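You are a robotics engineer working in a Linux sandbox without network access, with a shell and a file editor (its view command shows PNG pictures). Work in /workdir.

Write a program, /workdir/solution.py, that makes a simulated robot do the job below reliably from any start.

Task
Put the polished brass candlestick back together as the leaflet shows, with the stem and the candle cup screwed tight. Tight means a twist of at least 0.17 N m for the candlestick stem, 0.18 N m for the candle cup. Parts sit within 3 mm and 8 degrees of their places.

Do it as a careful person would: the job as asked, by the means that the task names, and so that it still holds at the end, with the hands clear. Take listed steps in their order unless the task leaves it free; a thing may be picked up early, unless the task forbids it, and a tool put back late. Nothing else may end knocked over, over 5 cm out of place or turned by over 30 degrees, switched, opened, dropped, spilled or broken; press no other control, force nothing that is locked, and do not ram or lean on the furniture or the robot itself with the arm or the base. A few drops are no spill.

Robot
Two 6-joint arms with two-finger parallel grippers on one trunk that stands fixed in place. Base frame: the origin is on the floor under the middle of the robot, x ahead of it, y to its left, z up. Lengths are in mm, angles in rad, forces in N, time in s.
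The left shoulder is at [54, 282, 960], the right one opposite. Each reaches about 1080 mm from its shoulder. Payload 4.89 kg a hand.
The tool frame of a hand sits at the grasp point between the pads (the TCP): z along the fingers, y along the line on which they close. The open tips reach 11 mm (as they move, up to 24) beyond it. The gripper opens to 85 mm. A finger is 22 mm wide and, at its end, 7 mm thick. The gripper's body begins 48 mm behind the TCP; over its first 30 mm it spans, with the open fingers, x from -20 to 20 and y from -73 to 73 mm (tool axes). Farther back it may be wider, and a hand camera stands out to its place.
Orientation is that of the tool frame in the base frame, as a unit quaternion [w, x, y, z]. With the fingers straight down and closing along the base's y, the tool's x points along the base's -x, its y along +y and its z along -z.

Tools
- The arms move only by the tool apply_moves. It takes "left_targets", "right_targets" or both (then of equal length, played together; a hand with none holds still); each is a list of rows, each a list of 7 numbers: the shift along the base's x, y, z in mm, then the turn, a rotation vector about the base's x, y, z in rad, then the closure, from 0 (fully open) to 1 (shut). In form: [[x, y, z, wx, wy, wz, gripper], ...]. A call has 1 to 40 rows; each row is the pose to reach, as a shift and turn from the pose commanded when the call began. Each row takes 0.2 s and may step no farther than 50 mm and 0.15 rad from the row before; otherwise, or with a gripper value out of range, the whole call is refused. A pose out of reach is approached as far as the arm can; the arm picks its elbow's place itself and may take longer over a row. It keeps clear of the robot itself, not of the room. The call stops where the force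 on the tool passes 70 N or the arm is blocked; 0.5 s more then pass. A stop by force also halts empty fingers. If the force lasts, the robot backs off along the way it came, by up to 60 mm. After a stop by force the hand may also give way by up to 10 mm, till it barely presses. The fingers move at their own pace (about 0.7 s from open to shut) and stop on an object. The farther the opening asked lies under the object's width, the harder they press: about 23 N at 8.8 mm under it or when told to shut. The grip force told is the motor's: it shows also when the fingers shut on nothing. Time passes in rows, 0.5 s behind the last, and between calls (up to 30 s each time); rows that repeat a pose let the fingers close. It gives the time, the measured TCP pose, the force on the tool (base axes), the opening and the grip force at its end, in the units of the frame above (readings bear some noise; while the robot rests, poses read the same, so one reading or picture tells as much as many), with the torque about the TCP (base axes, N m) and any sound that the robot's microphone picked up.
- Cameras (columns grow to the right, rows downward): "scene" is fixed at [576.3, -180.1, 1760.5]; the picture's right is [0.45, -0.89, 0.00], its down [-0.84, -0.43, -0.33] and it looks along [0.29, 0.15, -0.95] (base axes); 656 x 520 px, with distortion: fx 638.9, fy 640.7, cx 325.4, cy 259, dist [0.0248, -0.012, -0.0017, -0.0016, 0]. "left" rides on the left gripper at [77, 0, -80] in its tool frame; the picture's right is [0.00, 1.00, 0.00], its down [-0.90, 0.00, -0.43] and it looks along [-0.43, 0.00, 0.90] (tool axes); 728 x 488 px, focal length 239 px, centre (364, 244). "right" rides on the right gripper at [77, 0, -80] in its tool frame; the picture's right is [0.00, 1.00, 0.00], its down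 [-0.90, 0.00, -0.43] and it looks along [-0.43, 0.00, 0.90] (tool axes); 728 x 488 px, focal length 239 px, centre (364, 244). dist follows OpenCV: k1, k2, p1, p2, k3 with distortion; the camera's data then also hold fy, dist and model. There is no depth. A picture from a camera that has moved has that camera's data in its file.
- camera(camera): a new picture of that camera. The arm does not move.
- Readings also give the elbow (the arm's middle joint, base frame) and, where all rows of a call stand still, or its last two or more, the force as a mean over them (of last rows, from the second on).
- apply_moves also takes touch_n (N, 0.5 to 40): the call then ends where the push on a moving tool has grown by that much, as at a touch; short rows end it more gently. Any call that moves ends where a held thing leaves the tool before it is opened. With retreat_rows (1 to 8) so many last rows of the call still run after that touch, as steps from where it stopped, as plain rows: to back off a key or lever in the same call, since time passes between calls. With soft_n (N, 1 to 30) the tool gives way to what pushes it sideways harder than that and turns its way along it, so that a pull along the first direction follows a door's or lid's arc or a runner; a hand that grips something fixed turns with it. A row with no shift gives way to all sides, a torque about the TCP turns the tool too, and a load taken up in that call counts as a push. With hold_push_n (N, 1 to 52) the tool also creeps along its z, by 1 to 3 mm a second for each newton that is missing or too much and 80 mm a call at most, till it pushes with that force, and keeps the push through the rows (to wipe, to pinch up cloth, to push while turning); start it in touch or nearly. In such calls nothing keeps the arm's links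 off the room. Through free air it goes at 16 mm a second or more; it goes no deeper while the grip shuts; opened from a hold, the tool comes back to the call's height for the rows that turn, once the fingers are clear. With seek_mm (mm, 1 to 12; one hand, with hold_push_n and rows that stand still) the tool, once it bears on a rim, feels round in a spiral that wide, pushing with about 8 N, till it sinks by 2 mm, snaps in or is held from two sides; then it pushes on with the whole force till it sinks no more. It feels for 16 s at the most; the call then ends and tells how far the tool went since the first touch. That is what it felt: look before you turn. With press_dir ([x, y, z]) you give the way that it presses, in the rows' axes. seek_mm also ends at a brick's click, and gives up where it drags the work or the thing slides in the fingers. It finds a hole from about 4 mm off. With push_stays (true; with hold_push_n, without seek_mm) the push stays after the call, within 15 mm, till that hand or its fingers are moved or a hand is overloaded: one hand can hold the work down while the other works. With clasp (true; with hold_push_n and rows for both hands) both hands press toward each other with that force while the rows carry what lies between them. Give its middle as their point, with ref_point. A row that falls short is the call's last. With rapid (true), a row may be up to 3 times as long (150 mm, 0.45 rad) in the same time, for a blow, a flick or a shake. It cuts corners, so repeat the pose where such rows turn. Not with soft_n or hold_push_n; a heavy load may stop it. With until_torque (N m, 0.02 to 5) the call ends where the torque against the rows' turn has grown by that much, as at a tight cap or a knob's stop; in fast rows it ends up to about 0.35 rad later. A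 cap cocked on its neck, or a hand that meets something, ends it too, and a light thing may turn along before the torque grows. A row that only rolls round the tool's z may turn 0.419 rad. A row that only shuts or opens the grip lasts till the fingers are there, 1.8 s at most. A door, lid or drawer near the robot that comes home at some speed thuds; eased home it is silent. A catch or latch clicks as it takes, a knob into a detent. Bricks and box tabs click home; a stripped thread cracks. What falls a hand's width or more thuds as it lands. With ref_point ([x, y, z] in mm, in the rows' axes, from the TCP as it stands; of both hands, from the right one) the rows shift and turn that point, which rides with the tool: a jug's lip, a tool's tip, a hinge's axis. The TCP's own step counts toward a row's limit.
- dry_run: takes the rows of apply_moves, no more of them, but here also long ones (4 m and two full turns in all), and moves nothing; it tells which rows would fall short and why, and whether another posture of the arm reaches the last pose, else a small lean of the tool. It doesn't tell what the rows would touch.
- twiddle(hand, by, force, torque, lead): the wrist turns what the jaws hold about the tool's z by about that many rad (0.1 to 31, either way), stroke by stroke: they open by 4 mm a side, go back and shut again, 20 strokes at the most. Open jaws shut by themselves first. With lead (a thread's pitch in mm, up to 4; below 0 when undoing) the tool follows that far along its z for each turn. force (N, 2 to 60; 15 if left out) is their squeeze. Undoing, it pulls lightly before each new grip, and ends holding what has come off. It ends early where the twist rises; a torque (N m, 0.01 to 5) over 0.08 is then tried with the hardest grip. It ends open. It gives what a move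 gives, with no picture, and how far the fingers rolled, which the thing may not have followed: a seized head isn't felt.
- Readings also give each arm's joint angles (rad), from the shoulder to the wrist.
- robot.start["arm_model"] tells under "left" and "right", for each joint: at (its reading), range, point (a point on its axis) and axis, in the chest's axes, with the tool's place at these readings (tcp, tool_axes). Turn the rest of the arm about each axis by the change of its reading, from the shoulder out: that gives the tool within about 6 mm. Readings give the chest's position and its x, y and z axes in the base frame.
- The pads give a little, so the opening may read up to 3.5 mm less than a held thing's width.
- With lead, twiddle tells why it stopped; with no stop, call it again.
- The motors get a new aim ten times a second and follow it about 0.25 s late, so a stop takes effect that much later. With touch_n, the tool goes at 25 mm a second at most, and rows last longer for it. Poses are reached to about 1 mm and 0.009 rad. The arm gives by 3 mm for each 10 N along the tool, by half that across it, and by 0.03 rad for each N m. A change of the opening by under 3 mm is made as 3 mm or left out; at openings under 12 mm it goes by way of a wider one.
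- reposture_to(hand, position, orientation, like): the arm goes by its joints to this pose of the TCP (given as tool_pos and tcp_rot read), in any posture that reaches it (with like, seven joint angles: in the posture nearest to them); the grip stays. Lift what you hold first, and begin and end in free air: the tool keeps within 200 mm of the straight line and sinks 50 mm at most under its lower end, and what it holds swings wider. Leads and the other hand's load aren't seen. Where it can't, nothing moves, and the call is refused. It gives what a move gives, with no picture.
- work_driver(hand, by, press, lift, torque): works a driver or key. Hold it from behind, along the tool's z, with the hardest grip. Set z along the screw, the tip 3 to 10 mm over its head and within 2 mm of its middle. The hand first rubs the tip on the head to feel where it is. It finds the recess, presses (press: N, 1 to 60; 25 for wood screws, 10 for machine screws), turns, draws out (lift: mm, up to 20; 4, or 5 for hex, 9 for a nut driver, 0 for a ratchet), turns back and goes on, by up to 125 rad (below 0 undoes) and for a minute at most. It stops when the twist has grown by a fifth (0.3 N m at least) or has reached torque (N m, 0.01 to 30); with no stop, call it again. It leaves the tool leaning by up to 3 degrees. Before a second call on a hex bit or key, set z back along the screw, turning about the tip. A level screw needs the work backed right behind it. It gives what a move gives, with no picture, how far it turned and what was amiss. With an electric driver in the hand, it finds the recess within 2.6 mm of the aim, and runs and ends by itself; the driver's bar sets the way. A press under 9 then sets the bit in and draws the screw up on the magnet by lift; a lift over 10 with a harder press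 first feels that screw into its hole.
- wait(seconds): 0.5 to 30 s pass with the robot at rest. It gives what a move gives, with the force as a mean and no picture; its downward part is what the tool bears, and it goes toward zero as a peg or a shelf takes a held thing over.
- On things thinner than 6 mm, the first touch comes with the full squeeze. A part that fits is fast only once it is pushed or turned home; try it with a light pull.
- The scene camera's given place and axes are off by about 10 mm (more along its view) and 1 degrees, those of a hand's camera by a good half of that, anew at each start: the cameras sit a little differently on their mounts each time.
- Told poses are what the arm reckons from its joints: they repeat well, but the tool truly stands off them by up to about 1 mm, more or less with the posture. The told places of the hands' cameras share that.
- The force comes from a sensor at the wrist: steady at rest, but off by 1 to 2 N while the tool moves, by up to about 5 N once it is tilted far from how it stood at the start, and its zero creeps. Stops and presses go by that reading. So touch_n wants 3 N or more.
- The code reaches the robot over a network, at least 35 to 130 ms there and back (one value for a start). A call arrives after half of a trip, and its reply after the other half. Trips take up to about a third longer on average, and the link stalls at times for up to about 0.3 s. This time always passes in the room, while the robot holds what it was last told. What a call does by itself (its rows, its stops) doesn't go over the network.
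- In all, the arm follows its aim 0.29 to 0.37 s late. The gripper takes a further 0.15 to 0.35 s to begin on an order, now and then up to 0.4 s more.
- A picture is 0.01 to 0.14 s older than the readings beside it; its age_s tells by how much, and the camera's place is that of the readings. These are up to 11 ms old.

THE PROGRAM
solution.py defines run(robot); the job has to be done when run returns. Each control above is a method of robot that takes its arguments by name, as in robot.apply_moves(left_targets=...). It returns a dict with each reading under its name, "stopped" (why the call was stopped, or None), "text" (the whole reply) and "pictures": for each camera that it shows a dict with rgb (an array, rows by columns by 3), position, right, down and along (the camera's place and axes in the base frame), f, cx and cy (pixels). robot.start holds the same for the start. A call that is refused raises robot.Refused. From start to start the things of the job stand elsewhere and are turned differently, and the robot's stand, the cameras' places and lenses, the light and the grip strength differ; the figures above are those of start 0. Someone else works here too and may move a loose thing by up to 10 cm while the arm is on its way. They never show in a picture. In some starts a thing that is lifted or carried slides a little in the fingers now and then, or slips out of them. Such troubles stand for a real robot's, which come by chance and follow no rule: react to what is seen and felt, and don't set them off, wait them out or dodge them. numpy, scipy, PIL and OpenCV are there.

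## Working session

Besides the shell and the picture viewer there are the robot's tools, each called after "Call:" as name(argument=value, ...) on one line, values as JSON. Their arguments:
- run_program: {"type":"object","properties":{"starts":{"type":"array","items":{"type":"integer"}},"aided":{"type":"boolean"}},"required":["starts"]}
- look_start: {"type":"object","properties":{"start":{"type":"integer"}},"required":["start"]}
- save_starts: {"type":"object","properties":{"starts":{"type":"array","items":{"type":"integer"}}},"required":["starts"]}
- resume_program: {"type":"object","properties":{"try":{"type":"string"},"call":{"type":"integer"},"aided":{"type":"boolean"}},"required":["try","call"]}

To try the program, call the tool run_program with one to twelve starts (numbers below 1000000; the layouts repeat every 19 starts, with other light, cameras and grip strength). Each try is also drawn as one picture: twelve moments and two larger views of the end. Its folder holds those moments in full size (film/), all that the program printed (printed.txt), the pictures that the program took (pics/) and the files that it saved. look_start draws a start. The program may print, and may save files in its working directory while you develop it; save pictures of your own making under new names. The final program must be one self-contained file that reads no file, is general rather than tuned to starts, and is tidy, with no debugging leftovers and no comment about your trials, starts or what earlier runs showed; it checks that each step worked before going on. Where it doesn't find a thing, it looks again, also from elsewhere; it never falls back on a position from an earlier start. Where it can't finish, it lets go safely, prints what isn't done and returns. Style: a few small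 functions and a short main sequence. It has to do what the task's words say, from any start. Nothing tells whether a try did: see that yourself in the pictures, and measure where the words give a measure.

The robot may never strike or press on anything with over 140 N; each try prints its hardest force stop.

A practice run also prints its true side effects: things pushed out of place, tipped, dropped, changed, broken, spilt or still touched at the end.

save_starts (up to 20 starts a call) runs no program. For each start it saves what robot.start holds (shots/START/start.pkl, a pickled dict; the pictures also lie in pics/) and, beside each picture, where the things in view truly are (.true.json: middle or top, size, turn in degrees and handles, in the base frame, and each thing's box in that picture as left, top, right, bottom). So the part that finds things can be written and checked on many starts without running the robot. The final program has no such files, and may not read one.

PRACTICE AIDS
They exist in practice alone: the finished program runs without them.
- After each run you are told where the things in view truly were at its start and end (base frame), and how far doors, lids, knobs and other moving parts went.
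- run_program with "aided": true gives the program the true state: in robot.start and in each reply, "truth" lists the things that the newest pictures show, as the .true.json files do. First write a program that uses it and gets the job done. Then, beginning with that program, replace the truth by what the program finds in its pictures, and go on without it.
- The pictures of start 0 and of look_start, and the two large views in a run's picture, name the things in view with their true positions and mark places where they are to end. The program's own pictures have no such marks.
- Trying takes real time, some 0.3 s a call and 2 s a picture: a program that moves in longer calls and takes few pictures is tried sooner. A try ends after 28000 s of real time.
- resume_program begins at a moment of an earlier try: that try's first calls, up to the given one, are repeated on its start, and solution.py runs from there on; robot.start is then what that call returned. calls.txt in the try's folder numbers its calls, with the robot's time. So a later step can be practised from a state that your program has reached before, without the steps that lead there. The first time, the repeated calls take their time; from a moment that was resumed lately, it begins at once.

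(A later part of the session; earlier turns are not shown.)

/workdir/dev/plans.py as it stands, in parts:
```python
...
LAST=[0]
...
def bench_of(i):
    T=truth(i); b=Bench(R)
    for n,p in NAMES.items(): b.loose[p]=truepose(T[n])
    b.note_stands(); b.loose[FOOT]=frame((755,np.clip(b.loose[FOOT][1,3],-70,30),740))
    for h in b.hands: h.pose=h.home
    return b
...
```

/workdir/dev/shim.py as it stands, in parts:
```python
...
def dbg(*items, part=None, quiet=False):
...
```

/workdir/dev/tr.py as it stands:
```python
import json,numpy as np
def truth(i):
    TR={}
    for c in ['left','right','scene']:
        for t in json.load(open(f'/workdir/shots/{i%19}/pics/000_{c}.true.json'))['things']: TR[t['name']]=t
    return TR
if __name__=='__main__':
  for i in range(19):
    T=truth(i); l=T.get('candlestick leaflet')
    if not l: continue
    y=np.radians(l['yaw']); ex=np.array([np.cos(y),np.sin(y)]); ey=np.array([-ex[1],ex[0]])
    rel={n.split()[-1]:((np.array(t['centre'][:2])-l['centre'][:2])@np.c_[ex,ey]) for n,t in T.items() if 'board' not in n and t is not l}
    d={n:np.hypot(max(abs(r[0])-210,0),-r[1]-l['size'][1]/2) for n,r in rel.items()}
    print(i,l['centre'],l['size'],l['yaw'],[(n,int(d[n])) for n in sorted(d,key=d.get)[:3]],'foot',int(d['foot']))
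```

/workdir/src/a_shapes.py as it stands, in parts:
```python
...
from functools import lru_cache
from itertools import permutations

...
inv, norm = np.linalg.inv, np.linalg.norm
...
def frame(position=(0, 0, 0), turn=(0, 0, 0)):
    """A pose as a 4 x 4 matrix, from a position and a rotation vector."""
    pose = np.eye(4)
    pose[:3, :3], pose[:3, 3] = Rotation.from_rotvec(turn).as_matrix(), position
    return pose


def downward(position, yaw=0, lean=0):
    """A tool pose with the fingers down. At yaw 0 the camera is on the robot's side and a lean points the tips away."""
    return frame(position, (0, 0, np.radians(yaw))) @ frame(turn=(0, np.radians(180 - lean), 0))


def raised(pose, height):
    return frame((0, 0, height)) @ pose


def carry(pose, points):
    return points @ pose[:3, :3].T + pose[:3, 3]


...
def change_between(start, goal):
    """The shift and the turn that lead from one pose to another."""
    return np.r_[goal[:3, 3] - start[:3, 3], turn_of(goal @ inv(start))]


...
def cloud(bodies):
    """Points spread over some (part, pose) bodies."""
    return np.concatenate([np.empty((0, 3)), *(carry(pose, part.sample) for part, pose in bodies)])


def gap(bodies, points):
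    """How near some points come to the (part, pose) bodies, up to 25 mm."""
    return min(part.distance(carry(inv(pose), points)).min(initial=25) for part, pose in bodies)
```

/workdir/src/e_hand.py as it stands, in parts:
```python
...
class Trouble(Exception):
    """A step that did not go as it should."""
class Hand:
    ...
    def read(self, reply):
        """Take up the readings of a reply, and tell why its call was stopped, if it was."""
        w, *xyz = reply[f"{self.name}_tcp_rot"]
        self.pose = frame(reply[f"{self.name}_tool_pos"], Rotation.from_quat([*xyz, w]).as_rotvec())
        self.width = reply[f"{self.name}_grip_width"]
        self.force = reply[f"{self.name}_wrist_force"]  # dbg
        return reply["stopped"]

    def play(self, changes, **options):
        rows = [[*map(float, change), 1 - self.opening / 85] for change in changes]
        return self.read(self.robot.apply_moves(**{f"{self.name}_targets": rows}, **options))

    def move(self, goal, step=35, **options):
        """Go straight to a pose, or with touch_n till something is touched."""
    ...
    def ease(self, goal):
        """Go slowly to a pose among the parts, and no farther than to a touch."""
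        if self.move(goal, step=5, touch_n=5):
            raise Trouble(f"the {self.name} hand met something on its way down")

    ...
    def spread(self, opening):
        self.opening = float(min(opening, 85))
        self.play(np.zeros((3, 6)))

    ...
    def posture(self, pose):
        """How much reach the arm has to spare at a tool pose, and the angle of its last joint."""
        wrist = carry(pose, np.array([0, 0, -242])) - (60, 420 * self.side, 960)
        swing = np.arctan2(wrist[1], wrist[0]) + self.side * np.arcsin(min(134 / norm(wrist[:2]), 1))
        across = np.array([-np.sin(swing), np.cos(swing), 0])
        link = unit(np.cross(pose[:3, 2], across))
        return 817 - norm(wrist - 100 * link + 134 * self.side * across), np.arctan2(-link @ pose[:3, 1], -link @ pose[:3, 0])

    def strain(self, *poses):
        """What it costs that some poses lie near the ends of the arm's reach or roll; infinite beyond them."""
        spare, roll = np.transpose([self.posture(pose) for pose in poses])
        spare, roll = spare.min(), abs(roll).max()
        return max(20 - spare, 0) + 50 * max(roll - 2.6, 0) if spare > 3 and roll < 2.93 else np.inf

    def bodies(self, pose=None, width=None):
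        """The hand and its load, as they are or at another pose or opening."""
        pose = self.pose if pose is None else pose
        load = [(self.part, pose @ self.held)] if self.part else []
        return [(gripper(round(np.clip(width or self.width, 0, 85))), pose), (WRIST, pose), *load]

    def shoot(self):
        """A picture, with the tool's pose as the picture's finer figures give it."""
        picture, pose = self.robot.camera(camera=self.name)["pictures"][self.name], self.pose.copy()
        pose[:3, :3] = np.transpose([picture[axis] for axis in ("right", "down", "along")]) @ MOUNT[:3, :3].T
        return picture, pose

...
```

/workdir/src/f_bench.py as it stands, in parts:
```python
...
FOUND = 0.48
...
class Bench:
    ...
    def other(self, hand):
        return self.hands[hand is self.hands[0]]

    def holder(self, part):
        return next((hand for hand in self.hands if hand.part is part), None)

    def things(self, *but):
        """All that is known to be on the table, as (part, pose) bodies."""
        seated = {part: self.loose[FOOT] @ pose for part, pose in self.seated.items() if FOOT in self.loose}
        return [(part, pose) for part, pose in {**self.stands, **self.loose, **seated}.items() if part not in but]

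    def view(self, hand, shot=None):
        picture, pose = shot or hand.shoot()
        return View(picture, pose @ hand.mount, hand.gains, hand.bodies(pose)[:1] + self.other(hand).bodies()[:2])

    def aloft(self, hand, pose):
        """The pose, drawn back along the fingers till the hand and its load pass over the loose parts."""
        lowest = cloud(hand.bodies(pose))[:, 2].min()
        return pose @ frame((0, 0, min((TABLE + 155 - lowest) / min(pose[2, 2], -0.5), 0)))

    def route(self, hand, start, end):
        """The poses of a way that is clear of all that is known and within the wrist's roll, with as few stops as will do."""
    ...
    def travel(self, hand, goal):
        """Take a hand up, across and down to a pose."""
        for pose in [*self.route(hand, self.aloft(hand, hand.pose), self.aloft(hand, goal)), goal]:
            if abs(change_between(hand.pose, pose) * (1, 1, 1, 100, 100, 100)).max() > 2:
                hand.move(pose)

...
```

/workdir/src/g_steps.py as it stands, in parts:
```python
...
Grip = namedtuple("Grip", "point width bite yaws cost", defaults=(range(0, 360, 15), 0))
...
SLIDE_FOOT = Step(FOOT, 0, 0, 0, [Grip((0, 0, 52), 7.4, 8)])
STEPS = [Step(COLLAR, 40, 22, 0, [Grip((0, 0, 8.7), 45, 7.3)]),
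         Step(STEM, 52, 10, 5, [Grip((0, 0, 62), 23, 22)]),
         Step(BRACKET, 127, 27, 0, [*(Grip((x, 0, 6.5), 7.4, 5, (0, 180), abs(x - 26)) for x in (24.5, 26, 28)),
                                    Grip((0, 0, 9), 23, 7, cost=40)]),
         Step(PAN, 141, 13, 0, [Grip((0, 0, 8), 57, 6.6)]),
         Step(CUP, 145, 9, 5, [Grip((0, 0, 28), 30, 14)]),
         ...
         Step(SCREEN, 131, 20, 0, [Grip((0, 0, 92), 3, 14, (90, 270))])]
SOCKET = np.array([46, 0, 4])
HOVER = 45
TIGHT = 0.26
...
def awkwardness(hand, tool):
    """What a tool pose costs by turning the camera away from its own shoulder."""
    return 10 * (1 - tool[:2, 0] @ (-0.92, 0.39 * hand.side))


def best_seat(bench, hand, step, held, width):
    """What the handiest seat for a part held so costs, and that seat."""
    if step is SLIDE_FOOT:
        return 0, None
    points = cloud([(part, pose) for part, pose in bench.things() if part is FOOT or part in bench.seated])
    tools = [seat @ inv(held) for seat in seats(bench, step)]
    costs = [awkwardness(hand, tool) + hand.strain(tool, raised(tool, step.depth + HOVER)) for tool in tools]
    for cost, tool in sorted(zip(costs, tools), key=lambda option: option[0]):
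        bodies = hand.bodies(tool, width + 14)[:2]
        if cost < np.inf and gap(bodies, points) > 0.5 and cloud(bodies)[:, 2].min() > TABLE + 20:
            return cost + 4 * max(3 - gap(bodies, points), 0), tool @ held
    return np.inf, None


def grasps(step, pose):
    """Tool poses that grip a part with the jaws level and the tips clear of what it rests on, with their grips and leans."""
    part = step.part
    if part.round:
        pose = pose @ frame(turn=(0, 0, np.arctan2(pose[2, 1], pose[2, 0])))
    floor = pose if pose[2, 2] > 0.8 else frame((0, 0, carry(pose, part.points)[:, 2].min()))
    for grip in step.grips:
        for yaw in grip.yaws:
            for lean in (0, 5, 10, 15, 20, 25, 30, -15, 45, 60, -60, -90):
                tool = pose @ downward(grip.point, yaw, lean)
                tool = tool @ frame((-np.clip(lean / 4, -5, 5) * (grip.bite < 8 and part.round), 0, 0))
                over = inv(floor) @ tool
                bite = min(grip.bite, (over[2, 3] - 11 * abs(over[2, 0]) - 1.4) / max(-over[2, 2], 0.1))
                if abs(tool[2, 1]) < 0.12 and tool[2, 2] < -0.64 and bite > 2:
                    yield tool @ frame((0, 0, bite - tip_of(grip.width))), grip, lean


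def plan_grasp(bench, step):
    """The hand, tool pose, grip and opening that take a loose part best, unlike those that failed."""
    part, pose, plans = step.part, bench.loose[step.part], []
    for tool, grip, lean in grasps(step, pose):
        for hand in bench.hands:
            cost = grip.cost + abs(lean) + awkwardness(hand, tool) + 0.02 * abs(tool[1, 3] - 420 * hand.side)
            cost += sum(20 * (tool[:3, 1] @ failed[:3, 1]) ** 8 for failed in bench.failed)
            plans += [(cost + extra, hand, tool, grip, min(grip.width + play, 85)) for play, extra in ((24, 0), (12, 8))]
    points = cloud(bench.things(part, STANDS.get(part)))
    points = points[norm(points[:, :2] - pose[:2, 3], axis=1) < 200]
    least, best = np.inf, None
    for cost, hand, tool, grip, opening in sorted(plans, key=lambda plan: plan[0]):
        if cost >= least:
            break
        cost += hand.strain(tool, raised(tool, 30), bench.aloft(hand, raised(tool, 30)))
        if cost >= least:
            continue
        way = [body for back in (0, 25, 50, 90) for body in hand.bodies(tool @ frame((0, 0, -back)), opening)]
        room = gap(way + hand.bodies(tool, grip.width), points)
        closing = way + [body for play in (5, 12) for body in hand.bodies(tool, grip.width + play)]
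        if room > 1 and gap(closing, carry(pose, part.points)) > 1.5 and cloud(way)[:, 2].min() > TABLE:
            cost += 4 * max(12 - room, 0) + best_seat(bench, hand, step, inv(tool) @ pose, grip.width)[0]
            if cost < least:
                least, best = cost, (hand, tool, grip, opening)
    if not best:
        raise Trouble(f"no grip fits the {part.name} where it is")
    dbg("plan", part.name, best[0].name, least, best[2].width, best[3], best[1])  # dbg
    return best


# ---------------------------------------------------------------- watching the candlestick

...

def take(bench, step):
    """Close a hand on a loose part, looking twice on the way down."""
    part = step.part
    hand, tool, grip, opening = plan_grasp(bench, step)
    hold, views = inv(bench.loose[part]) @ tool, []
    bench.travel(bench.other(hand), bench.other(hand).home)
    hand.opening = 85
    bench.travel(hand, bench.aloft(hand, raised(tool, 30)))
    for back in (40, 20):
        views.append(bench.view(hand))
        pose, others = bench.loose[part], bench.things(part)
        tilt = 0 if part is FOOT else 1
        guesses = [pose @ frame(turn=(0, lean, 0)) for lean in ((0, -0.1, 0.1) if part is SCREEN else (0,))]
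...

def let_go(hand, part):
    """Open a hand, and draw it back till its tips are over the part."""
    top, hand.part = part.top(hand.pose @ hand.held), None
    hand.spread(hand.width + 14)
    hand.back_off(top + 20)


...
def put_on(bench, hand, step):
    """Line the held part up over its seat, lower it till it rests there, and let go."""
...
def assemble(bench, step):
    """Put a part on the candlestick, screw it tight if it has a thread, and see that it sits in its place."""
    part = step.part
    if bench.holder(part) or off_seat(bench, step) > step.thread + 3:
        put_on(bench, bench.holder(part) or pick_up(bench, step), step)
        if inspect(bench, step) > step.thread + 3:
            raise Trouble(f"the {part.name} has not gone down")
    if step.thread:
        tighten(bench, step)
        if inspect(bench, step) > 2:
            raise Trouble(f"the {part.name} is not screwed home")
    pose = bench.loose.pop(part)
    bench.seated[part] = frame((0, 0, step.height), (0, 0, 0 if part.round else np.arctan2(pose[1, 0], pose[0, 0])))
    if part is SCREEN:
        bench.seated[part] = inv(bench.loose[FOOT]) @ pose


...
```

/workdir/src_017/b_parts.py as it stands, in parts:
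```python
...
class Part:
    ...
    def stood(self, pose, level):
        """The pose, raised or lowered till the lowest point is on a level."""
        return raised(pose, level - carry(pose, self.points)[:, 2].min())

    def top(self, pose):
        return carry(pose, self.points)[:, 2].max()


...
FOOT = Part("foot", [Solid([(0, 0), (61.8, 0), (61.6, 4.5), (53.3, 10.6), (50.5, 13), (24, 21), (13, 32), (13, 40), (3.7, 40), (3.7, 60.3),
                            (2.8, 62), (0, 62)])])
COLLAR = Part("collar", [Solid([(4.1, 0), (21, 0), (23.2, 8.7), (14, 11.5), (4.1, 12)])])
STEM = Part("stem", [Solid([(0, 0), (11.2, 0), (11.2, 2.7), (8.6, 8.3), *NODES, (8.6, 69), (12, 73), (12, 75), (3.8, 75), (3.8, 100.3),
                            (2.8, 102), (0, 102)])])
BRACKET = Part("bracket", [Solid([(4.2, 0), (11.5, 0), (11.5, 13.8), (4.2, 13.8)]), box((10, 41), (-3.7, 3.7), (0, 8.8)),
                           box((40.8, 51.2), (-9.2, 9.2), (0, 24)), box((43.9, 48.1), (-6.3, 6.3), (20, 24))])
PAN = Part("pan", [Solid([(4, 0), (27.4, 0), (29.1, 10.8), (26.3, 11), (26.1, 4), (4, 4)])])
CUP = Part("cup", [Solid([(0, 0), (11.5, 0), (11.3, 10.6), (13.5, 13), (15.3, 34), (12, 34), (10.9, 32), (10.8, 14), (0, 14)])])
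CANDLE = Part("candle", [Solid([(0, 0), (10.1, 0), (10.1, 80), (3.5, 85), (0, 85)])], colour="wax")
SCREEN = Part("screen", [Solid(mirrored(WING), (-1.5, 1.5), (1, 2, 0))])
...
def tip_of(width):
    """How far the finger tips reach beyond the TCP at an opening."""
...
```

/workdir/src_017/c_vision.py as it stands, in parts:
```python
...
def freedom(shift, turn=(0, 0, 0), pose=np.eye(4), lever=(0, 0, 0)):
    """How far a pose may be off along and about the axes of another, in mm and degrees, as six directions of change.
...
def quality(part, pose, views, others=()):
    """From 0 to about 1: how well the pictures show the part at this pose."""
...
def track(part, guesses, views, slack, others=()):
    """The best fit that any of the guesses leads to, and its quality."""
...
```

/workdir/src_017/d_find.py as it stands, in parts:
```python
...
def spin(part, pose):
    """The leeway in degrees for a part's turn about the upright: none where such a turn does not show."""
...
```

View /workdir/runs/019_start2/film.png

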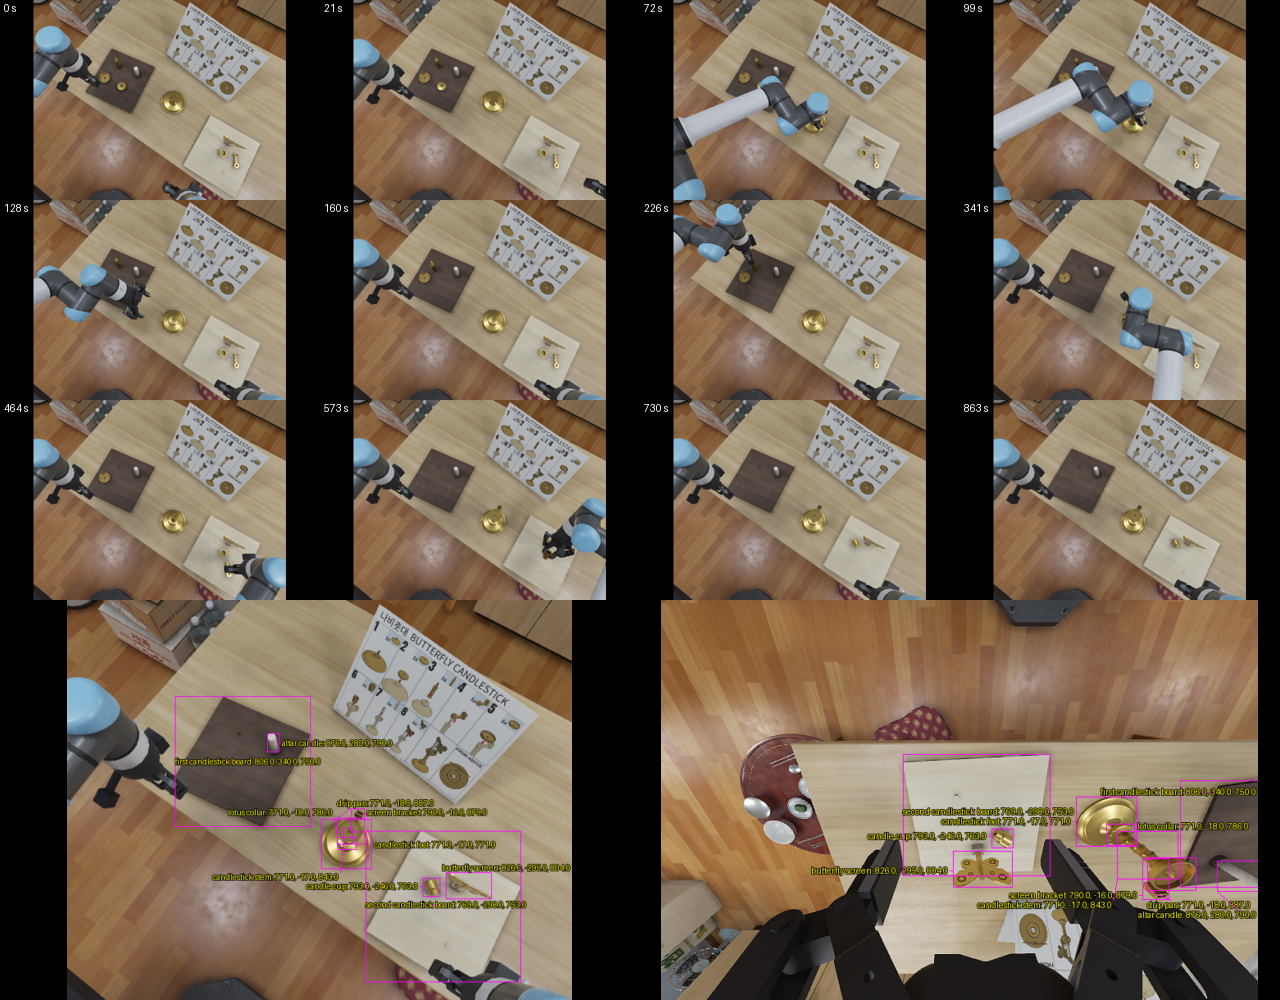

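```bash
cd /workdir; python - <<'EOF'
def sub(path, old, new):
    s=open(path).read(); assert s.count(old)==1,(path,old,s.count(old)); open(path,'w').write(s.replace(old,new))
G='src/g_steps.py'
sub('src/a_shapes.py','from itertools import permutations','from itertools import permutations, product')
sub(G,'''SOCKET = np.array([46, 0, 4])
''','''# Grips for parts that have fallen over, which leave room for the other hand to take them by their tops.
LOW_GRIPS = {COLLAR: Grip((0, 0, 9), 45, 2), STEM: Grip((0, 0, 14), 22, 8), BRACKET: Grip((20, 0, 7), 62.7, 8, (90, 270)),
             PAN: Grip((0, 0, 8), 57, 2), CUP: Grip((0, 0, 0), 23, 8), CANDLE: Grip((0, 0, 20), 20, 8),
             SCREEN: Grip((0, 0, 27), 12, 1.5, (0, 180))}
SOCKET = np.array([46, 0, 4])
MEETING = (600, 0, 1060)
''')
sub(G,'''    if step is SLIDE_FOOT:
        return 0, None
''','''    if step is SLIDE_FOOT or held[2, 2] > -0.7:
        return 0, None
''')
s=open(G).read()
a=s.index('def grasps(step'); b=s.index('def plan_grasp')
s=s[:a]+'''def grasps(step, pose):
    """Tool poses that grip a part from above with the tips clear of what it rests on, with their grips and leans."""
    part, upright = step.part, pose[2, 2] > 0.8
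    if part.round:
        pose = pose @ frame(turn=(0, 0, np.arctan2(pose[2, 1], pose[2, 0])))
    floor = pose if upright else frame((0, 0, carry(pose, part.points)[:, 2].min()))
    for grip in step.grips if upright else [LOW_GRIPS[part]]:
        for yaw, side, lean in product(grip.yaws, [0] if upright else [90, 180, 270], (0, 5, 10, 15, 20, 25, 30, -15)):
            tool = pose @ downward(grip.point, yaw, side + lean)
            tool = tool @ frame((-np.clip(lean / 4, -5, 5) * (grip.bite < 8 and part.round), 0, 0))
            over = inv(floor) @ tool
            clear = over[2, 3] - 11 * abs(over[2, 0]) - grip.width / 2 * abs(over[2, 1])
            bite = min(grip.bite, (clear - 1.4) / max(-over[2, 2], 0.1))
            if abs(tool[2, 1]) < (0.12 if upright else 0.35) and tool[2, 2] < -0.75 and bite > min(2, grip.bite - 2.5):
                yield tool @ frame((0, 0, bite - tip_of(grip.width))), grip, lean


'''+s[b:]
a=s.index('# ---------------------------------------------------------------- watching')
s=s[:a]+'''def plan_meeting(bench, giver, step):
    """A pose for the hand that holds a fallen part, and the tool pose, grip and opening with which the other takes it."""
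    taker, points, plans = bench.other(giver), cloud(giver.bodies(inv(giver.held))[:2]), []
    offers = [downward(MEETING, -bearing * giver.side, lean) @ frame(turn=(0, 0, np.radians(roll)))
              for bearing, lean, roll in product((55, 90, 125), (45, 60, 90), range(0, 360, 30))]
    for grip in step.grips:
        opening = min(grip.width + 24, 85)
        for yaw in grip.yaws:
            hold = downward(grip.point, yaw) @ frame((0, 0, grip.bite - tip_of(grip.width)))
            room = gap([body for back in (0, 30, 60) for body in taker.bodies(hold @ frame((0, 0, -back)), opening)], points)
            for offer in offers if room > 1.5 else []:
                tool = offer @ giver.held @ hold
                cost = grip.cost + 4 * max(8 - room, 0) + giver.strain(offer) + taker.strain(tool)
                cost += sum(awkwardness(hand, pose) + 50 * norm(pose[:3, 2] - (0, -0.7 * hand.side, -0.7)) ** 2
                            for hand, pose in ((giver, offer), (taker, tool)))
                plans += [(cost, offer, tool, grip, opening)] if cost < np.inf else []
    if not plans:
        raise Trouble(f"the {step.part.name} cannot be handed over")
    dbg("meeting", min(plan[0] for plan in plans))  # dbg
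    return min(plans, key=lambda plan: plan[0])[1:]


'''+s[a:]
a=s.index('def take(bench'); b=s.index('def let_go')
s=s[:a]+'''def close_on(bench, hand, part, tool, grip, opening):
    """Close a hand on a part that rests or that the other hand holds out, looking twice on the way."""
    hold, views, resting = inv(bench.loose[part]) @ tool, [], not bench.holder(part)
    hand.opening = 85
    bench.travel(hand, bench.aloft(hand, tool @ frame((0, 0, -grip.bite - 50))))
    for back in (40, 20):
        views.append(bench.view(hand))
        pose, others = bench.loose[part], bench.things(part)
        tilt = 0 if part is FOOT else 1
        slack = freedom((4, 4, 0.4), (tilt, tilt, spin(part, pose) / 2)) if resting else freedom((2, 2, 2), (3, 3, 3))
        guesses = [pose @ frame(turn=(0, lean, 0)) for lean in ((0, -0.1, 0.1) if part is SCREEN else (0,))]
        pose, fit = track(part, guesses, views, slack, others)
        dbg(" look", part.name, pose, fit, quality(part, pose, views[-1:], others), part=part)  # dbg
        if quality(part, pose, views[-1:], others) < FOUND - 0.08:
            raise Trouble(f"the {part.name} is no longer where it was")
        bench.loose[part], hand.opening = pose, opening
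        bench.failed.append(pose @ hold)
        hand.ease(pose @ hold @ frame((0, 0, -grip.bite - back)))
    hand.ease(pose @ hold)
    if grip.bite < 2.5:
        hand.play(np.zeros((5, 6)), hold_push_n=3)
    if grip.bite < 8: hand.shoot(); dbg(" at grip", change_between(hand.pose, pose @ hold) * (1, 1, 1, 57, 57, 57), hand.force)  # dbg
    hand.spread(0)
    dbg(" width", hand.width, hand.force)  # dbg
    if not -4 < hand.width - grip.width < 2.5:
        raise Trouble(f"the fingers did not close on the {part.name}")
    bench.failed.clear()
    hand.held = inv(hand.pose) @ pose


def take(bench, step):
    """Choose a hand and a grip for a loose part, and close the hand on it."""
    hand, *grasp = plan_grasp(bench, step)
    bench.travel(bench.other(hand), bench.other(hand).home)
    close_on(bench, hand, step.part, *grasp)
    return hand


def pick_up(bench, step):
    """Take a part, and lift it off its peg, out of its holder or off its board."""
    hand = take(bench, step)
    hand.part, hand.origin = step.part, bench.loose.pop(step.part)
    up = hand.origin[:3, 2] if hand.origin[2, 2] > 0.99 else np.array([0, 0, 1])
    hand.move(frame(30 * up) @ hand.pose, step=10)
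    return hand


def hand_over(bench, giver, step):
    """Pass a part that was picked up fallen to the other hand, which takes it by its top."""
    part, taker = step.part, bench.other(giver)
    offer, *grasp = plan_meeting(bench, giver, step)
    bench.travel(giver, offer)
    bench.loose[part] = offer @ giver.held
    try:
        close_on(bench, taker, part, *grasp)
    finally:
        giver.held = inv(giver.pose) @ bench.loose.pop(part)
    place = carry(giver.origin, part.middle)
    taker.part, taker.origin = part, part.stood(downward(place) @ taker.held, carry(giver.origin, part.points)[:, 2].min())
    giver.part = None
    giver.spread(giver.width + 14)
    giver.move(giver.pose @ frame((0, 0, -60)), step=12)
    bench.travel(giver, giver.home)
    return taker


'''+s[b:]
open(G,'w').write(s)
sub(G,'''        put_on(bench, bench.holder(part) or pick_up(bench, step), step)
''','''        hand = bench.holder(part) or pick_up(bench, step)
        put_on(bench, hand if hand.held[2, 2] < -0.7 else hand_over(bench, hand, step), step)
''')
EOF
cat dev/ld.py; grep -n "resting" src/*.py
```

```text
import glob,sys
def load(pattern='/workdir/src/*.py'):
    g={'__name__':'sol'}
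    for f in sorted(glob.glob(pattern)): exec(compile(open(f).read(),f,'exec'),g)
    return g
src/d_find.py:18:def resting(part, fallen):
src/d_find.py:35:    poses, scores = list(resting(part, fallen)), []
src/g_steps.py:224:    hold, views, resting = inv(bench.loose[part]) @ tool, [], not bench.holder(part)
src/g_steps.py:231:        slack = freedom((4, 4, 0.4), (tilt, tilt, spin(part, pose) / 2)) if resting else freedom((2, 2, 2), (3, 3, 3))
```

```bash
cd /workdir; python - <<'EOF'
def sub(path, old, new):
    s=open(path).read(); assert s.count(old)==1,(path,old,s.count(old)); open(path,'w').write(s.replace(old,new))
G='src/g_steps.py'
s=open(G).read()
a=s.index('    bench.loose[part] = offer @ giver.held'); b=s.index('def let_go')
s=s[:a]+'''    bench.loose[part], leaving = offer @ giver.held, taker
    try:
        close_on(bench, taker, part, *grasp)
        place, level = carry(giver.origin, part.middle), carry(giver.origin, part.points)[:, 2].min()
        taker.part, taker.origin, leaving = part, part.stood(downward(place) @ taker.held, level), giver
    finally:
        del bench.loose[part]
        leaving.part = None
        leaving.spread(leaving.width + 14)
        leaving.move(leaving.pose @ frame((0, 0, -70)), step=12)
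        bench.travel(leaving, leaving.home)
    return taker


'''+s[b:]
open(G,'w').write(s)
sub(G,"hold, views, resting = inv(bench.loose[part]) @ tool, [], not bench.holder(part)","hold, views = inv(bench.loose[part]) @ tool, []")
sub(G,"slack = freedom((4, 4, 0.4), (tilt, tilt, spin(part, pose) / 2)) if resting else freedom((2, 2, 2), (3, 3, 3))","slack = freedom((2, 2, 2), (3, 3, 3)) if bench.holder(part) else freedom((4, 4, 0.4), (tilt, tilt, spin(part, pose) / 2))")
EOF
cat > dev/fallen.py <<'EOF'
from plans import *
rng=np.random.default_rng(int(sys.argv[2]) if sys.argv[2:] else 0)
for k,st in enumerate(STEPS):
  if st.part.name not in sys.argv[1].split(','): continue
  for trial in range(8):
    i=rng.integers(19); b=bench_of(i); part=st.part
    for s in STEPS[:k]: del b.loose[s.part]; b.seated[s.part]=frame((0,0,s.height))
    poses=list(resting(part,True)); P=poses[rng.integers(len(poses))] if trial<7 else poses[-1]
    for _ in range(50):
        Q=frame((*b.loose[part][:2,3]+rng.normal(0,40,2),748))@P
        if gap(b.things(part),carry(Q,part.points))>0: break
    b.loose[part]=Q; t0=time.time()
    try:
        h,tool,grip,op=plan_grasp(b,st); c1=LAST[0][3]
        h.part,h.held=part,inv(tool)@b.loose.pop(part); h.pose=raised(tool,30); h.width=grip.width
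        offer,t2,g2,op2=plan_meeting(b,h,st); c2=LAST[0][1]; o=b.other(h)
        n1=len(b.route(h,b.aloft(h,h.pose),offer)); h.pose=offer
        n2=len(b.route(o,o.home,t2@frame((0,0,-g2.bite-50))))
        held=inv(t2)@offer@h.held; c3=best_seat(b,o,st,held,g2.width)[0]
        def sing(hand,pose):
            w=carry(pose,np.array([0,0,-242]))-(60,420*hand.side,960); sw=np.arctan2(w[1],w[0])+hand.side*np.arcsin(134/norm(w[:2])); return abs(pose[:3,2]@[-np.sin(sw),np.cos(sw),0])
        print(i,part.name,Q[:2,3].round(),'z',Q[:3,2].round(1),h.name,'cost %.0f %.0f %.0f'%(c1,c2,c3),'offer',offer[:3,2].round(1),'take',t2[:3,2].round(1),g2.width,'roll %.1f %.1f sing %.2f %.2f'%(h.posture(offer)[1],o.posture(t2)[1],sing(h,offer),sing(o,t2)),n1,n2,'%.0fs'%(time.time()-t0))
    except Trouble as e: print(i,part.name,Q[:2,3].round(),Q[:3,2].round(1),e)
EOF
cd dev; python fallen.py screen,stem,candle,cup,bracket,pan,collar
```

```text
16 collar [650. 120.] z [ 0. -0. -1.] left cost 6 62 0 offer [ 0. -1.  0.] take [-0.  1. -0.] 45 roll 2.1 -1.0 sing 1.00 1.00 3 2 1s
12 collar [696. 229.] z [ 0. -0. -1.] left cost 4 62 0 offer [ 0. -1.  0.] take [-0.  1. -0.] 45 roll 2.1 -1.0 sing 1.00 1.00 3 2 1s
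12 collar [744. 288.] z [ 0. -0. -1.] left cost 3 62 0 offer [ 0. -1.  0.] take [-0.  1. -0.] 45 roll 2.1 -1.0 sing 1.00 1.00 3 2 1s
17 collar [641. 238.] z [ 0. -0. -1.] left cost 4 62 0 offer [ 0. -1.  0.] take [-0.  1. -0.] 45 roll 2.1 -1.0 sing 1.00 1.00 3 2 1s
5 collar [850. 227.] z [ 0. -0. -1.] left cost 7 62 0 offer [ 0. -1.  0.] take [-0.  1. -0.] 45 roll 2.1 -1.0 sing 1.00 1.00 2 2 0s
15 collar [753.  19.] z [ 0. -0. -1.] left cost 12 62 0 offer [ 0. -1.  0.] take [-0.  1. -0.] 45 roll 1.0 -2.1 sing 1.00 1.00 2 2 0s
0 collar [863. 124.] z [ 0. -0. -1.] left cost 6 62 0 offer [ 0. -1.  0.] take [-0.  1. -0.] 45 roll 2.1 -1.0 sing 1.00 1.00 3 2 1s
10 collar [624. 453.] z [ 0. -0. -1.] left cost 1 62 0 offer [ 0. -1.  0.] take [-0.  1. -0.] 45 roll 2.1 -1.0 sing 1.00 1.00 4 2 1s
0 stem [969. 259.] z [-0.5 -0.9  0. ] left cost 12 13 0 offer [ 0.  -0.7 -0.7] take [-0.   0.7 -0.7] 23 roll 1.9 0.1 sing 0.69 0.70 2 2 0s
15 stem [777. 215.] z [ 0.9 -0.3  0. ] left cost 4 8 0 offer [ 0.  -0.7 -0.7] take [-0.   0.7 -0.7] 23 roll -1.3 0.1 sing 0.69 0.70 2 2 0s
16 stem [771. 145.] z [0.8 0.6 0. ] left cost 29 8 0 offer [ 0.  -0.7 -0.7] take [-0.   0.7 -0.7] 23 roll -1.3 0.1 sing 0.69 0.70 2 2 1s
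10 stem [762. 308.] z [-0.5  0.9  0. ] left cost 4 13 0 offer [ 0.  -0.7 -0.7] take [-0.   0.7 -0.7] 23 roll 1.9 0.1 sing 0.69 0.70 2 2 0s
13 stem [802. 391.] z [-0.9 -0.3  0. ] left cost 3 13 0 offer [ 0.  -0.7 -0.7] take [-0.   0.7 -0.7] 23 roll 1.9 0.1 sing 0.69 0.70 2 2 0s
13 stem [878. 400.] z [-0.8 -0.6  0. ] left cost 6 13 0 offer [ 0.  -0.7 -0.7] take [-0.   0.7 -0.7] 23 roll 1.9 0.1 sing 0.69 0.70 2 2 0s
7 stem [897. 246.] z [ 0.2 -1.   0. ] left cost 8 8 0 offer [ 0.  -0.7 -0.7] take [-0.   0.7 -0.7] 23 roll -1.3 0.1 sing 0.69 0.70 2 2 0s
10 stem [756. 337.] z [ 0.9 -0.3  0. ] left cost 2 8 0 offer [ 0.  -0.7 -0.7] take [-0.   0.7 -0.7] 23 roll -1.3 0.1 sing 0.69 0.70 2 2 0s
2 bracket [ 718. -405.] z [ 0. -0. -1.] right cost 8 65 26 offer [0. 1. 0.] take [-0. -1. -0.] 7.4 roll -0.5 2.1 sing 1.00 1.00 2 2 0s
4 bracket [ 815. -393.] [-0. -0. -1.] no grip fits the bracket where it is
3 bracket [ 901. -292.] [-0.  0. -1.] the right hand has no free way
5 bracket [ 640. -383.] z [0.6 0.8 0. ] right cost 25 11 4 offer [ 0.   0.7 -0.7] take [-0.  -0.9 -0.5] 7.4 roll 1.3 0.2 sing 0.69 0.86 2 2 0s
2 bracket [ 744. -323.] z [-1.   0.2  0. ] right cost 26 14 1 offer [ 0.   0.7 -0.7] take [ 0.  -0.7 -0.7] 7.4 roll -1.9 0.2 sing 0.69 0.70 2 2 0s
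8 bracket [ 607. -356.] z [0. 1. 0.] right cost 8 8 1 offer [ 0.   0.7 -0.7] take [-0.  -0.7 -0.7] 7.4 roll 1.3 0.2 sing 0.69 0.70 2 2 0s
18 bracket [ 840. -251.] z [ 0.  0. -1.] right cost 22 61 23 offer [0. 1. 0.] take [ 0.  -1.  -0.1] 7.4 roll -2.6 0.2 sing 1.00 0.99 2 2 0s
14 bracket [ 643. -384.] z [-0. -0. -1.] right cost 4 65 4 offer [0. 1. 0.] take [-0. -1. -0.] 7.4 roll -0.5 2.1 sing 1.00 1.00 2 2 0s
5 pan [666. 293.] z [ 0. -0. -1.] left cost 3 62 0 offer [ 0. -1.  0.] take [-0.  1. -0.] 57 roll 2.1 -1.0 sing 1.00 1.00 3 2 1s
13 pan [636. 400.] z [ 0. -0. -1.] left cost 0 62 0 offer [ 0. -1.  0.] take [-0.  1. -0.] 57 roll 2.1 -1.0 sing 1.00 1.00 4 2 1s
18 pan [836. 375.] z [ 0. -0. -1.] left cost 1 62 0 offer [ 0. -1.  0.] take [-0.  1. -0.] 57 roll 2.1 -1.0 sing 1.00 1.00 4 2 1s
17 pan [838. 304.] z [ 0. -0. -1.] left cost 2 62 0 offer [ 0. -1.  0.] take [-0.  1. -0.] 57 roll 2.1 -1.0 sing 1.00 1.00 3 2 1s
15 pan [723. 341.] z [ 0. -0. -1.] left cost 2 62 0 offer [ 0. -1.  0.] take [-0.  1. -0.] 57 roll 2.1 -1.0 sing 1.00 1.00 4 2 1s
18 pan [774. 363.] z [ 0. -0. -1.] left cost 1 62 0 offer [ 0. -1.  0.] take [-0.  1. -0.] 57 roll 2.1 -1.0 sing 1.00 1.00 4 2 1s
4 pan [667. 167.] z [ 0. -0. -1.] left cost 5 62 0 offer [ 0. -1.  0.] take [-0.  1. -0.] 57 roll 2.1 -1.0 sing 1.00 1.00 3 2 1s
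9 pan [704. 377.] z [ 0. -0. -1.] left cost 1 62 0 offer [ 0. -1.  0.] take [-0.  1. -0.] 57 roll 2.1 -1.0 sing 1.00 1.00 4 2 1s
8 cup [ 752. -316.] [-0.9 -0.3  0. ] no grip fits the cup where it is
13 cup [ 711. -447.] [1. 0. 0.] no grip fits the cup where it is
9 cup [ 682. -245.] [1. 0. 0.] no grip fits the cup where it is
1 cup [ 625. -361.] [ 0.2 -1.   0. ] no grip fits the cup where it is
5 cup [ 675. -447.] [0.9 0.3 0. ] no grip fits the cup where it is
12 cup [ 776. -309.] [-0.5  0.9  0. ] no grip fits the cup where it is
2 cup [ 789. -344.] [-0.9 -0.3  0. ] no grip fits the cup where it is
3 cup [ 700. -431.] z [ 0. -0. -1.] right cost 0 60 0 offer [0. 1. 0.] take [-0. -1. -0.] 30 roll -1.6 -1.6 sing 1.00 1.00 3 2 0s
16 candle [803.  39.] z [ 0.2 -1.   0. ] left cost 13 9 0 offer [ 0.  -0.7 -0.7] take [-0.   0.7 -0.7] 20 roll -1.3 0.3 sing 0.69 0.70 2 2 0s
11 candle [799. 293.] z [0.9 0.3 0. ] left cost 5 8 0 offer [ 0.  -0.7 -0.7] take [-0.   0.7 -0.7] 20 roll -1.3 0.1 sing 0.69 0.70 2 2 0s
10 candle [630. 219.] z [0.9 0.3 0. ] left cost 6 8 0 offer [ 0.  -0.7 -0.7] take [-0.   0.7 -0.7] 20 roll -1.3 0.1 sing 0.69 0.70 2 2 0s
10 candle [711. 122.] z [ 0.9 -0.3  0. ] left cost 6 8 0 offer [ 0.  -0.7 -0.7] take [-0.   0.7 -0.7] 20 roll -1.3 0.1 sing 0.69 0.70 2 2 0s
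2 candle [811. 296.] z [0.8 0.6 0. ] left cost 8 8 0 offer [ 0.  -0.7 -0.7] take [-0.   0.7 -0.7] 20 roll -1.3 0.1 sing 0.69 0.70 2 2 0s
0 candle [878. 105.] z [0.2 1.  0. ] left cost 14 13 0 offer [ 0.  -0.7 -0.7] take [-0.   0.7 -0.7] 20 roll 1.9 0.1 sing 0.69 0.70 3 2 0s
12 candle [801.  45.] z [-0.9  0.3  0. ] left cost 7 13 0 offer [ 0.  -0.7 -0.7] take [-0.   0.7 -0.7] 20 roll 1.9 0.1 sing 0.69 0.70 2 2 0s
7 candle [902. 150.] z [ 0.9 -0.3  0. ] left cost 11 8 0 offer [ 0.  -0.7 -0.7] take [-0.   0.8 -0.6] 20 roll -1.3 0.1 sing 0.69 0.76 2 2 0s
3 screen [ 851. -182.] z [-1.  0.  0.] right cost 6 14 6 offer [ 0.   0.7 -0.7] take [ 0.  -0.7 -0.7] 3 roll -1.9 0.1 sing 0.69 0.70 2 2 0s
13 screen [ 706. -349.] z [-0.2  1.   0. ] right cost 10 8 inf offer [ 0.   0.7 -0.7] take [-0.  -0.7 -0.7] 3 roll 1.3 0.1 sing 0.69 0.70 2 2 0s
18 screen [ 825. -415.] z [0.2 1.  0. ] right cost 5 8 inf offer [ 0.   0.7 -0.7] take [-0.  -0.7 -0.7] 3 roll 1.3 0.1 sing 0.69 0.70 2 2 0s
0 screen [ 852. -353.] z [-0.5 -0.9  0. ] right cost 3 14 inf offer [ 0.   0.7 -0.7] take [ 0.  -0.7 -0.7] 3 roll -1.9 0.1 sing 0.69 0.70 2 2 0s
0 screen [1020. -381.] [-0.9 -0.3  0. ] no grip fits the screen where it is
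18 screen [ 789. -378.] z [-0.2  1.   0. ] right cost 9 8 inf offer [ 0.   0.7 -0.7] take [-0.  -0.7 -0.7] 3 roll 1.3 0.1 sing 0.69 0.70 2 2 0s
1 screen [ 690. -304.] z [0.9 0.3 0. ] right cost 3 8 19 offer [ 0.   0.7 -0.7] take [-0.  -0.7 -0.7] 3 roll 1.3 0.1 sing 0.69 0.70 2 2 0s
17 screen [ 798. -198.] z [ 0.9 -0.3  0. ] right cost 7 8 6 offer [ 0.   0.7 -0.7] take [-0.  -0.7 -0.7] 3 roll 1.3 0.1 sing 0.69 0.70 2 2 0s
```

```bash
cd /workdir; python - <<'EOF'
def sub(path, old, new):
    s=open(path).read(); assert s.count(old)==1,(path,old,s.count(old)); open(path,'w').write(s.replace(old,new))
G='src/g_steps.py'
s=open(G).read()
a=s.index('def plan_meeting'); b=s.index('# ---------------------------------------------------------------- watching')
s=s[:a]+'''def plan_meeting(bench, giver, step):
    """A pose for the hand that holds a fallen part, and the tool pose, grip and opening with which the other takes it."""
    def effort(hand, tool):
        return hand.strain(tool) + awkwardness(hand, tool) + 50 * norm(tool[:3, 2] - (0, -0.7 * hand.side, -0.7)) ** 2

    taker, points = bench.other(giver), cloud(giver.bodies(inv(giver.held))[:2])
    offers = [downward(MEETING, -bearing * giver.side, lean) @ frame(turn=(0, 0, np.radians(roll)))
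              for bearing, lean, roll in product((50, 90, 130), (45, 60, 90), range(0, 360, 30))]
    least, best = np.inf, None
    for hold, grip, lean in grasps(step, np.eye(4)):
        opening = min(grip.width + 24, 85)
        room = gap(way_in(taker, hold, opening), points)
        cost = grip.cost + abs(lean) + 4 * max(8 - room, 0)
        if room > 1.5 and cost < least:
            cost += best_seat(bench, taker, step, inv(hold), grip.width)[0]
            for offer in offers:
                tool = offer @ giver.held @ hold
                if cost < least and (total := cost + effort(giver, offer) + effort(taker, tool)) < least:
                    least, best = total, (offer, tool, grip, opening)
    if not best:
        raise Trouble(f"the {step.part.name} cannot be handed over")
    dbg("meeting", least, best[0][:3, 2], best[1][:3, 2])  # dbg
    return best


'''+s[b:]
open(G,'w').write(s)
sub(G,'''        way = [body for back in (0, 25, 50, 90) for body in hand.bodies(tool @ frame((0, 0, -back)), opening)]
''','''        way = way_in(hand, tool, opening)
''')
sub(G,'''def plan_grasp(''','''def way_in(hand, tool, opening):
    """The bodies of an open hand at some stages of its way to a tool pose."""
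    return [body for back in (0, 25, 50, 90) for body in hand.bodies(tool @ frame((0, 0, -back)), opening)]


def plan_grasp(''')
sub('src/e_hand.py','''        """How much reach the arm has to spare at a tool pose, and the angle of its last joint."""''','''        """How far a tool pose is from the arm's full reach and from its wrist's dead point, and the last joint's angle."""''')
sub('src/e_hand.py','''        return 817 - norm(wrist - 100 * link + 134 * self.side * across), np.arctan2(-link @ pose[:3, 1], -link @ pose[:3, 0])
''','''        spare = min(817 - norm(wrist - 100 * link + 134 * self.side * across), 200 * (0.93 - abs(across @ pose[:3, 2])))
        return spare, np.arctan2(-link @ pose[:3, 1], -link @ pose[:3, 0])
''')
EOF
cd dev; cat > /tmp/c.py <<'EOF'
from plans import *
b=bench_of(1); st=STEPS[4]; part=CUP
P=frame((625,-361,748))@list(resting(part,True))[3]
h=b.hands[1]
for tool,grip,lean in grasps(st,P):
    way=way_in(h,tool,47); closing=way+[body for play in (5,12) for body in h.bodies(tool,grip.width+play)]
    print(lean,tool[:3,3].round(1),gap(closing,carry(P,part.points)),cloud(way)[:,2].min())
EOF
PYTHONPATH=. python /tmp/c.py
```

```text
Traceback (most recent call last):
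  File "/tmp/c.py", line 1, in <module>
    from plans import *
  File "/workdir/dev/plans.py", line 3, in <module>
    G=ld.load(); globals().update({k:v for k,v in G.items() if k!='__name__'}); G['dbg']=lambda *a,**k: LAST.__setitem__(0,a)
  File "/workdir/dev/ld.py", line 4, in load
    for f in sorted(glob.glob(pattern)): exec(compile(open(f).read(),f,'exec'),g)
                                         ~~~~^^^^^^^^^^^^^^^^^^^^^^^^^^^^^^^^^^^^
  File "/workdir/src/a_shapes.py", line 5, in <module>
    import cv2
ModuleNotFoundError: No module named 'cv2'
```

```bash
cd /workdir/dev; echo $PYTHONPATH; cp /tmp/c.py c_tmp.py; python c_tmp.py
```

```text
0 [ 616.5 -375.7  780. ] 1.5 758.0112235588184
5 [ 617.2 -374.5  780. ] 1.3729912017955428 757.0725677906174
10 [ 618.  -373.2  779.8] 1.0518164695290295 756.1811705636345
15 [ 618.7 -372.   779.5] 1.0 755.3438159490075
20 [ 619.4 -370.8  779. ] 0.75 754.5668767209622
25 [ 620.  -369.6  778.5] 0.5199371258634642 753.856265856153
30 [ 620.7 -368.5  777.8] 0.5 753.2173915323393
-15 [ 614.3 -379.5  779.5] 0.887187845436074 755.3438159490075
0 [ 620.3 -377.9  779.5] 1.5 750.2968445695084
5 [ 621.  -376.6  779.4] 1.2557971610032865 749.9458002076816
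10 [ 621.7 -375.3  779.2] 1.1336012317552786 749.4350157758414
15 [ 622.3 -374.1  778.9] 0.840001616507152 748.6261933278108
20 [ 622.9 -372.8  778.5] 0.75 747.8757276619849
25 [ 623.7 -371.4  778.5] 0.5 747.7595549088718
30 [ 624.5 -369.9  778.4] 0.5 747.6533665592707
-15 [ 618.  -381.6  778.9] 0.75 748.6261933278108
0 [ 612.7 -373.6  779.5] 1.5 750.2968445695084
5 [ 612.  -374.8  779.4] 1.2557971610032581 749.9458002076816
10 [ 611.3 -376.1  779.2] 1.1701922279092258 749.4350157758414
15 [ 610.7 -377.4  778.9] 0.75 748.6261933278108
20 [ 610.1 -378.6  778.5] 0.6448815553033 747.8757276619849
25 [ 609.3 -380.1  778.5] 0.5 747.7595549088717
30 [ 608.5 -381.5  778.4] 0.5492249727249146 747.6533665592707
-15 [ 615.  -369.9  778.9] 0.8400016165070952 748.6261933278108
0 [ 616.5 -375.7  780. ] 1.5 758.0112235588184
5 [ 615.8 -377.   780. ] 1.3729912017955144 757.0725677906174
10 [ 615.  -378.2  779.8] 1.0518164695291148 756.1811705636345
15 [ 614.3 -379.5  779.5] 0.8871878454360456 755.3438159490075
20 [ 613.6 -380.7  779. ] 0.75 754.5668767209622
25 [ 613.  -381.9  778.5] 0.5 753.856265856153
30 [ 612.3 -383.   777.8] 0.5 753.2173915323393
-15 [ 618.7 -372.   779.5] 1.0 755.3438159490075
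0 [ 620.3 -377.9  779.5] 1.5 750.2968445695084
5 [ 619.5 -379.1  779.4] 1.255797161003315 749.9458002076816
10 [ 618.7 -380.4  779.2] 1.17019222790924 749.4350157758414
15 [ 618.  -381.6  778.9] 0.75 748.6261933278108
20 [ 617.2 -382.7  778.5] 0.6448815553032432 747.8757276619849
25 [ 616.4 -384.1  778.5] 0.5 747.7595549088718
30 [ 615.5 -385.6  778.4] 0.5492249727249146 747.6533665592707
-15 [ 622.3 -374.1  778.9] 0.8400016165072088 748.6261933278108
0 [ 612.7 -373.6  779.5] 1.5 750.2968445695084
5 [ 613.5 -372.3  779.4] 1.2557971610034002 749.9458002076816
10 [ 614.3 -371.1  779.2] 1.1336012317554065 749.4350157758414
15 [ 615.  -369.9  778.9] 0.840001616507152 748.6261933278108
20 [ 615.8 -368.7  778.5] 0.75 747.8757276619849
25 [ 616.6 -367.3  778.5] 0.5 747.7595549088718
30 [ 617.5 -365.9  778.4] 0.5 747.6533665592707
-15 [ 610.7 -377.4  778.9] 0.75 748.6261933278108
```

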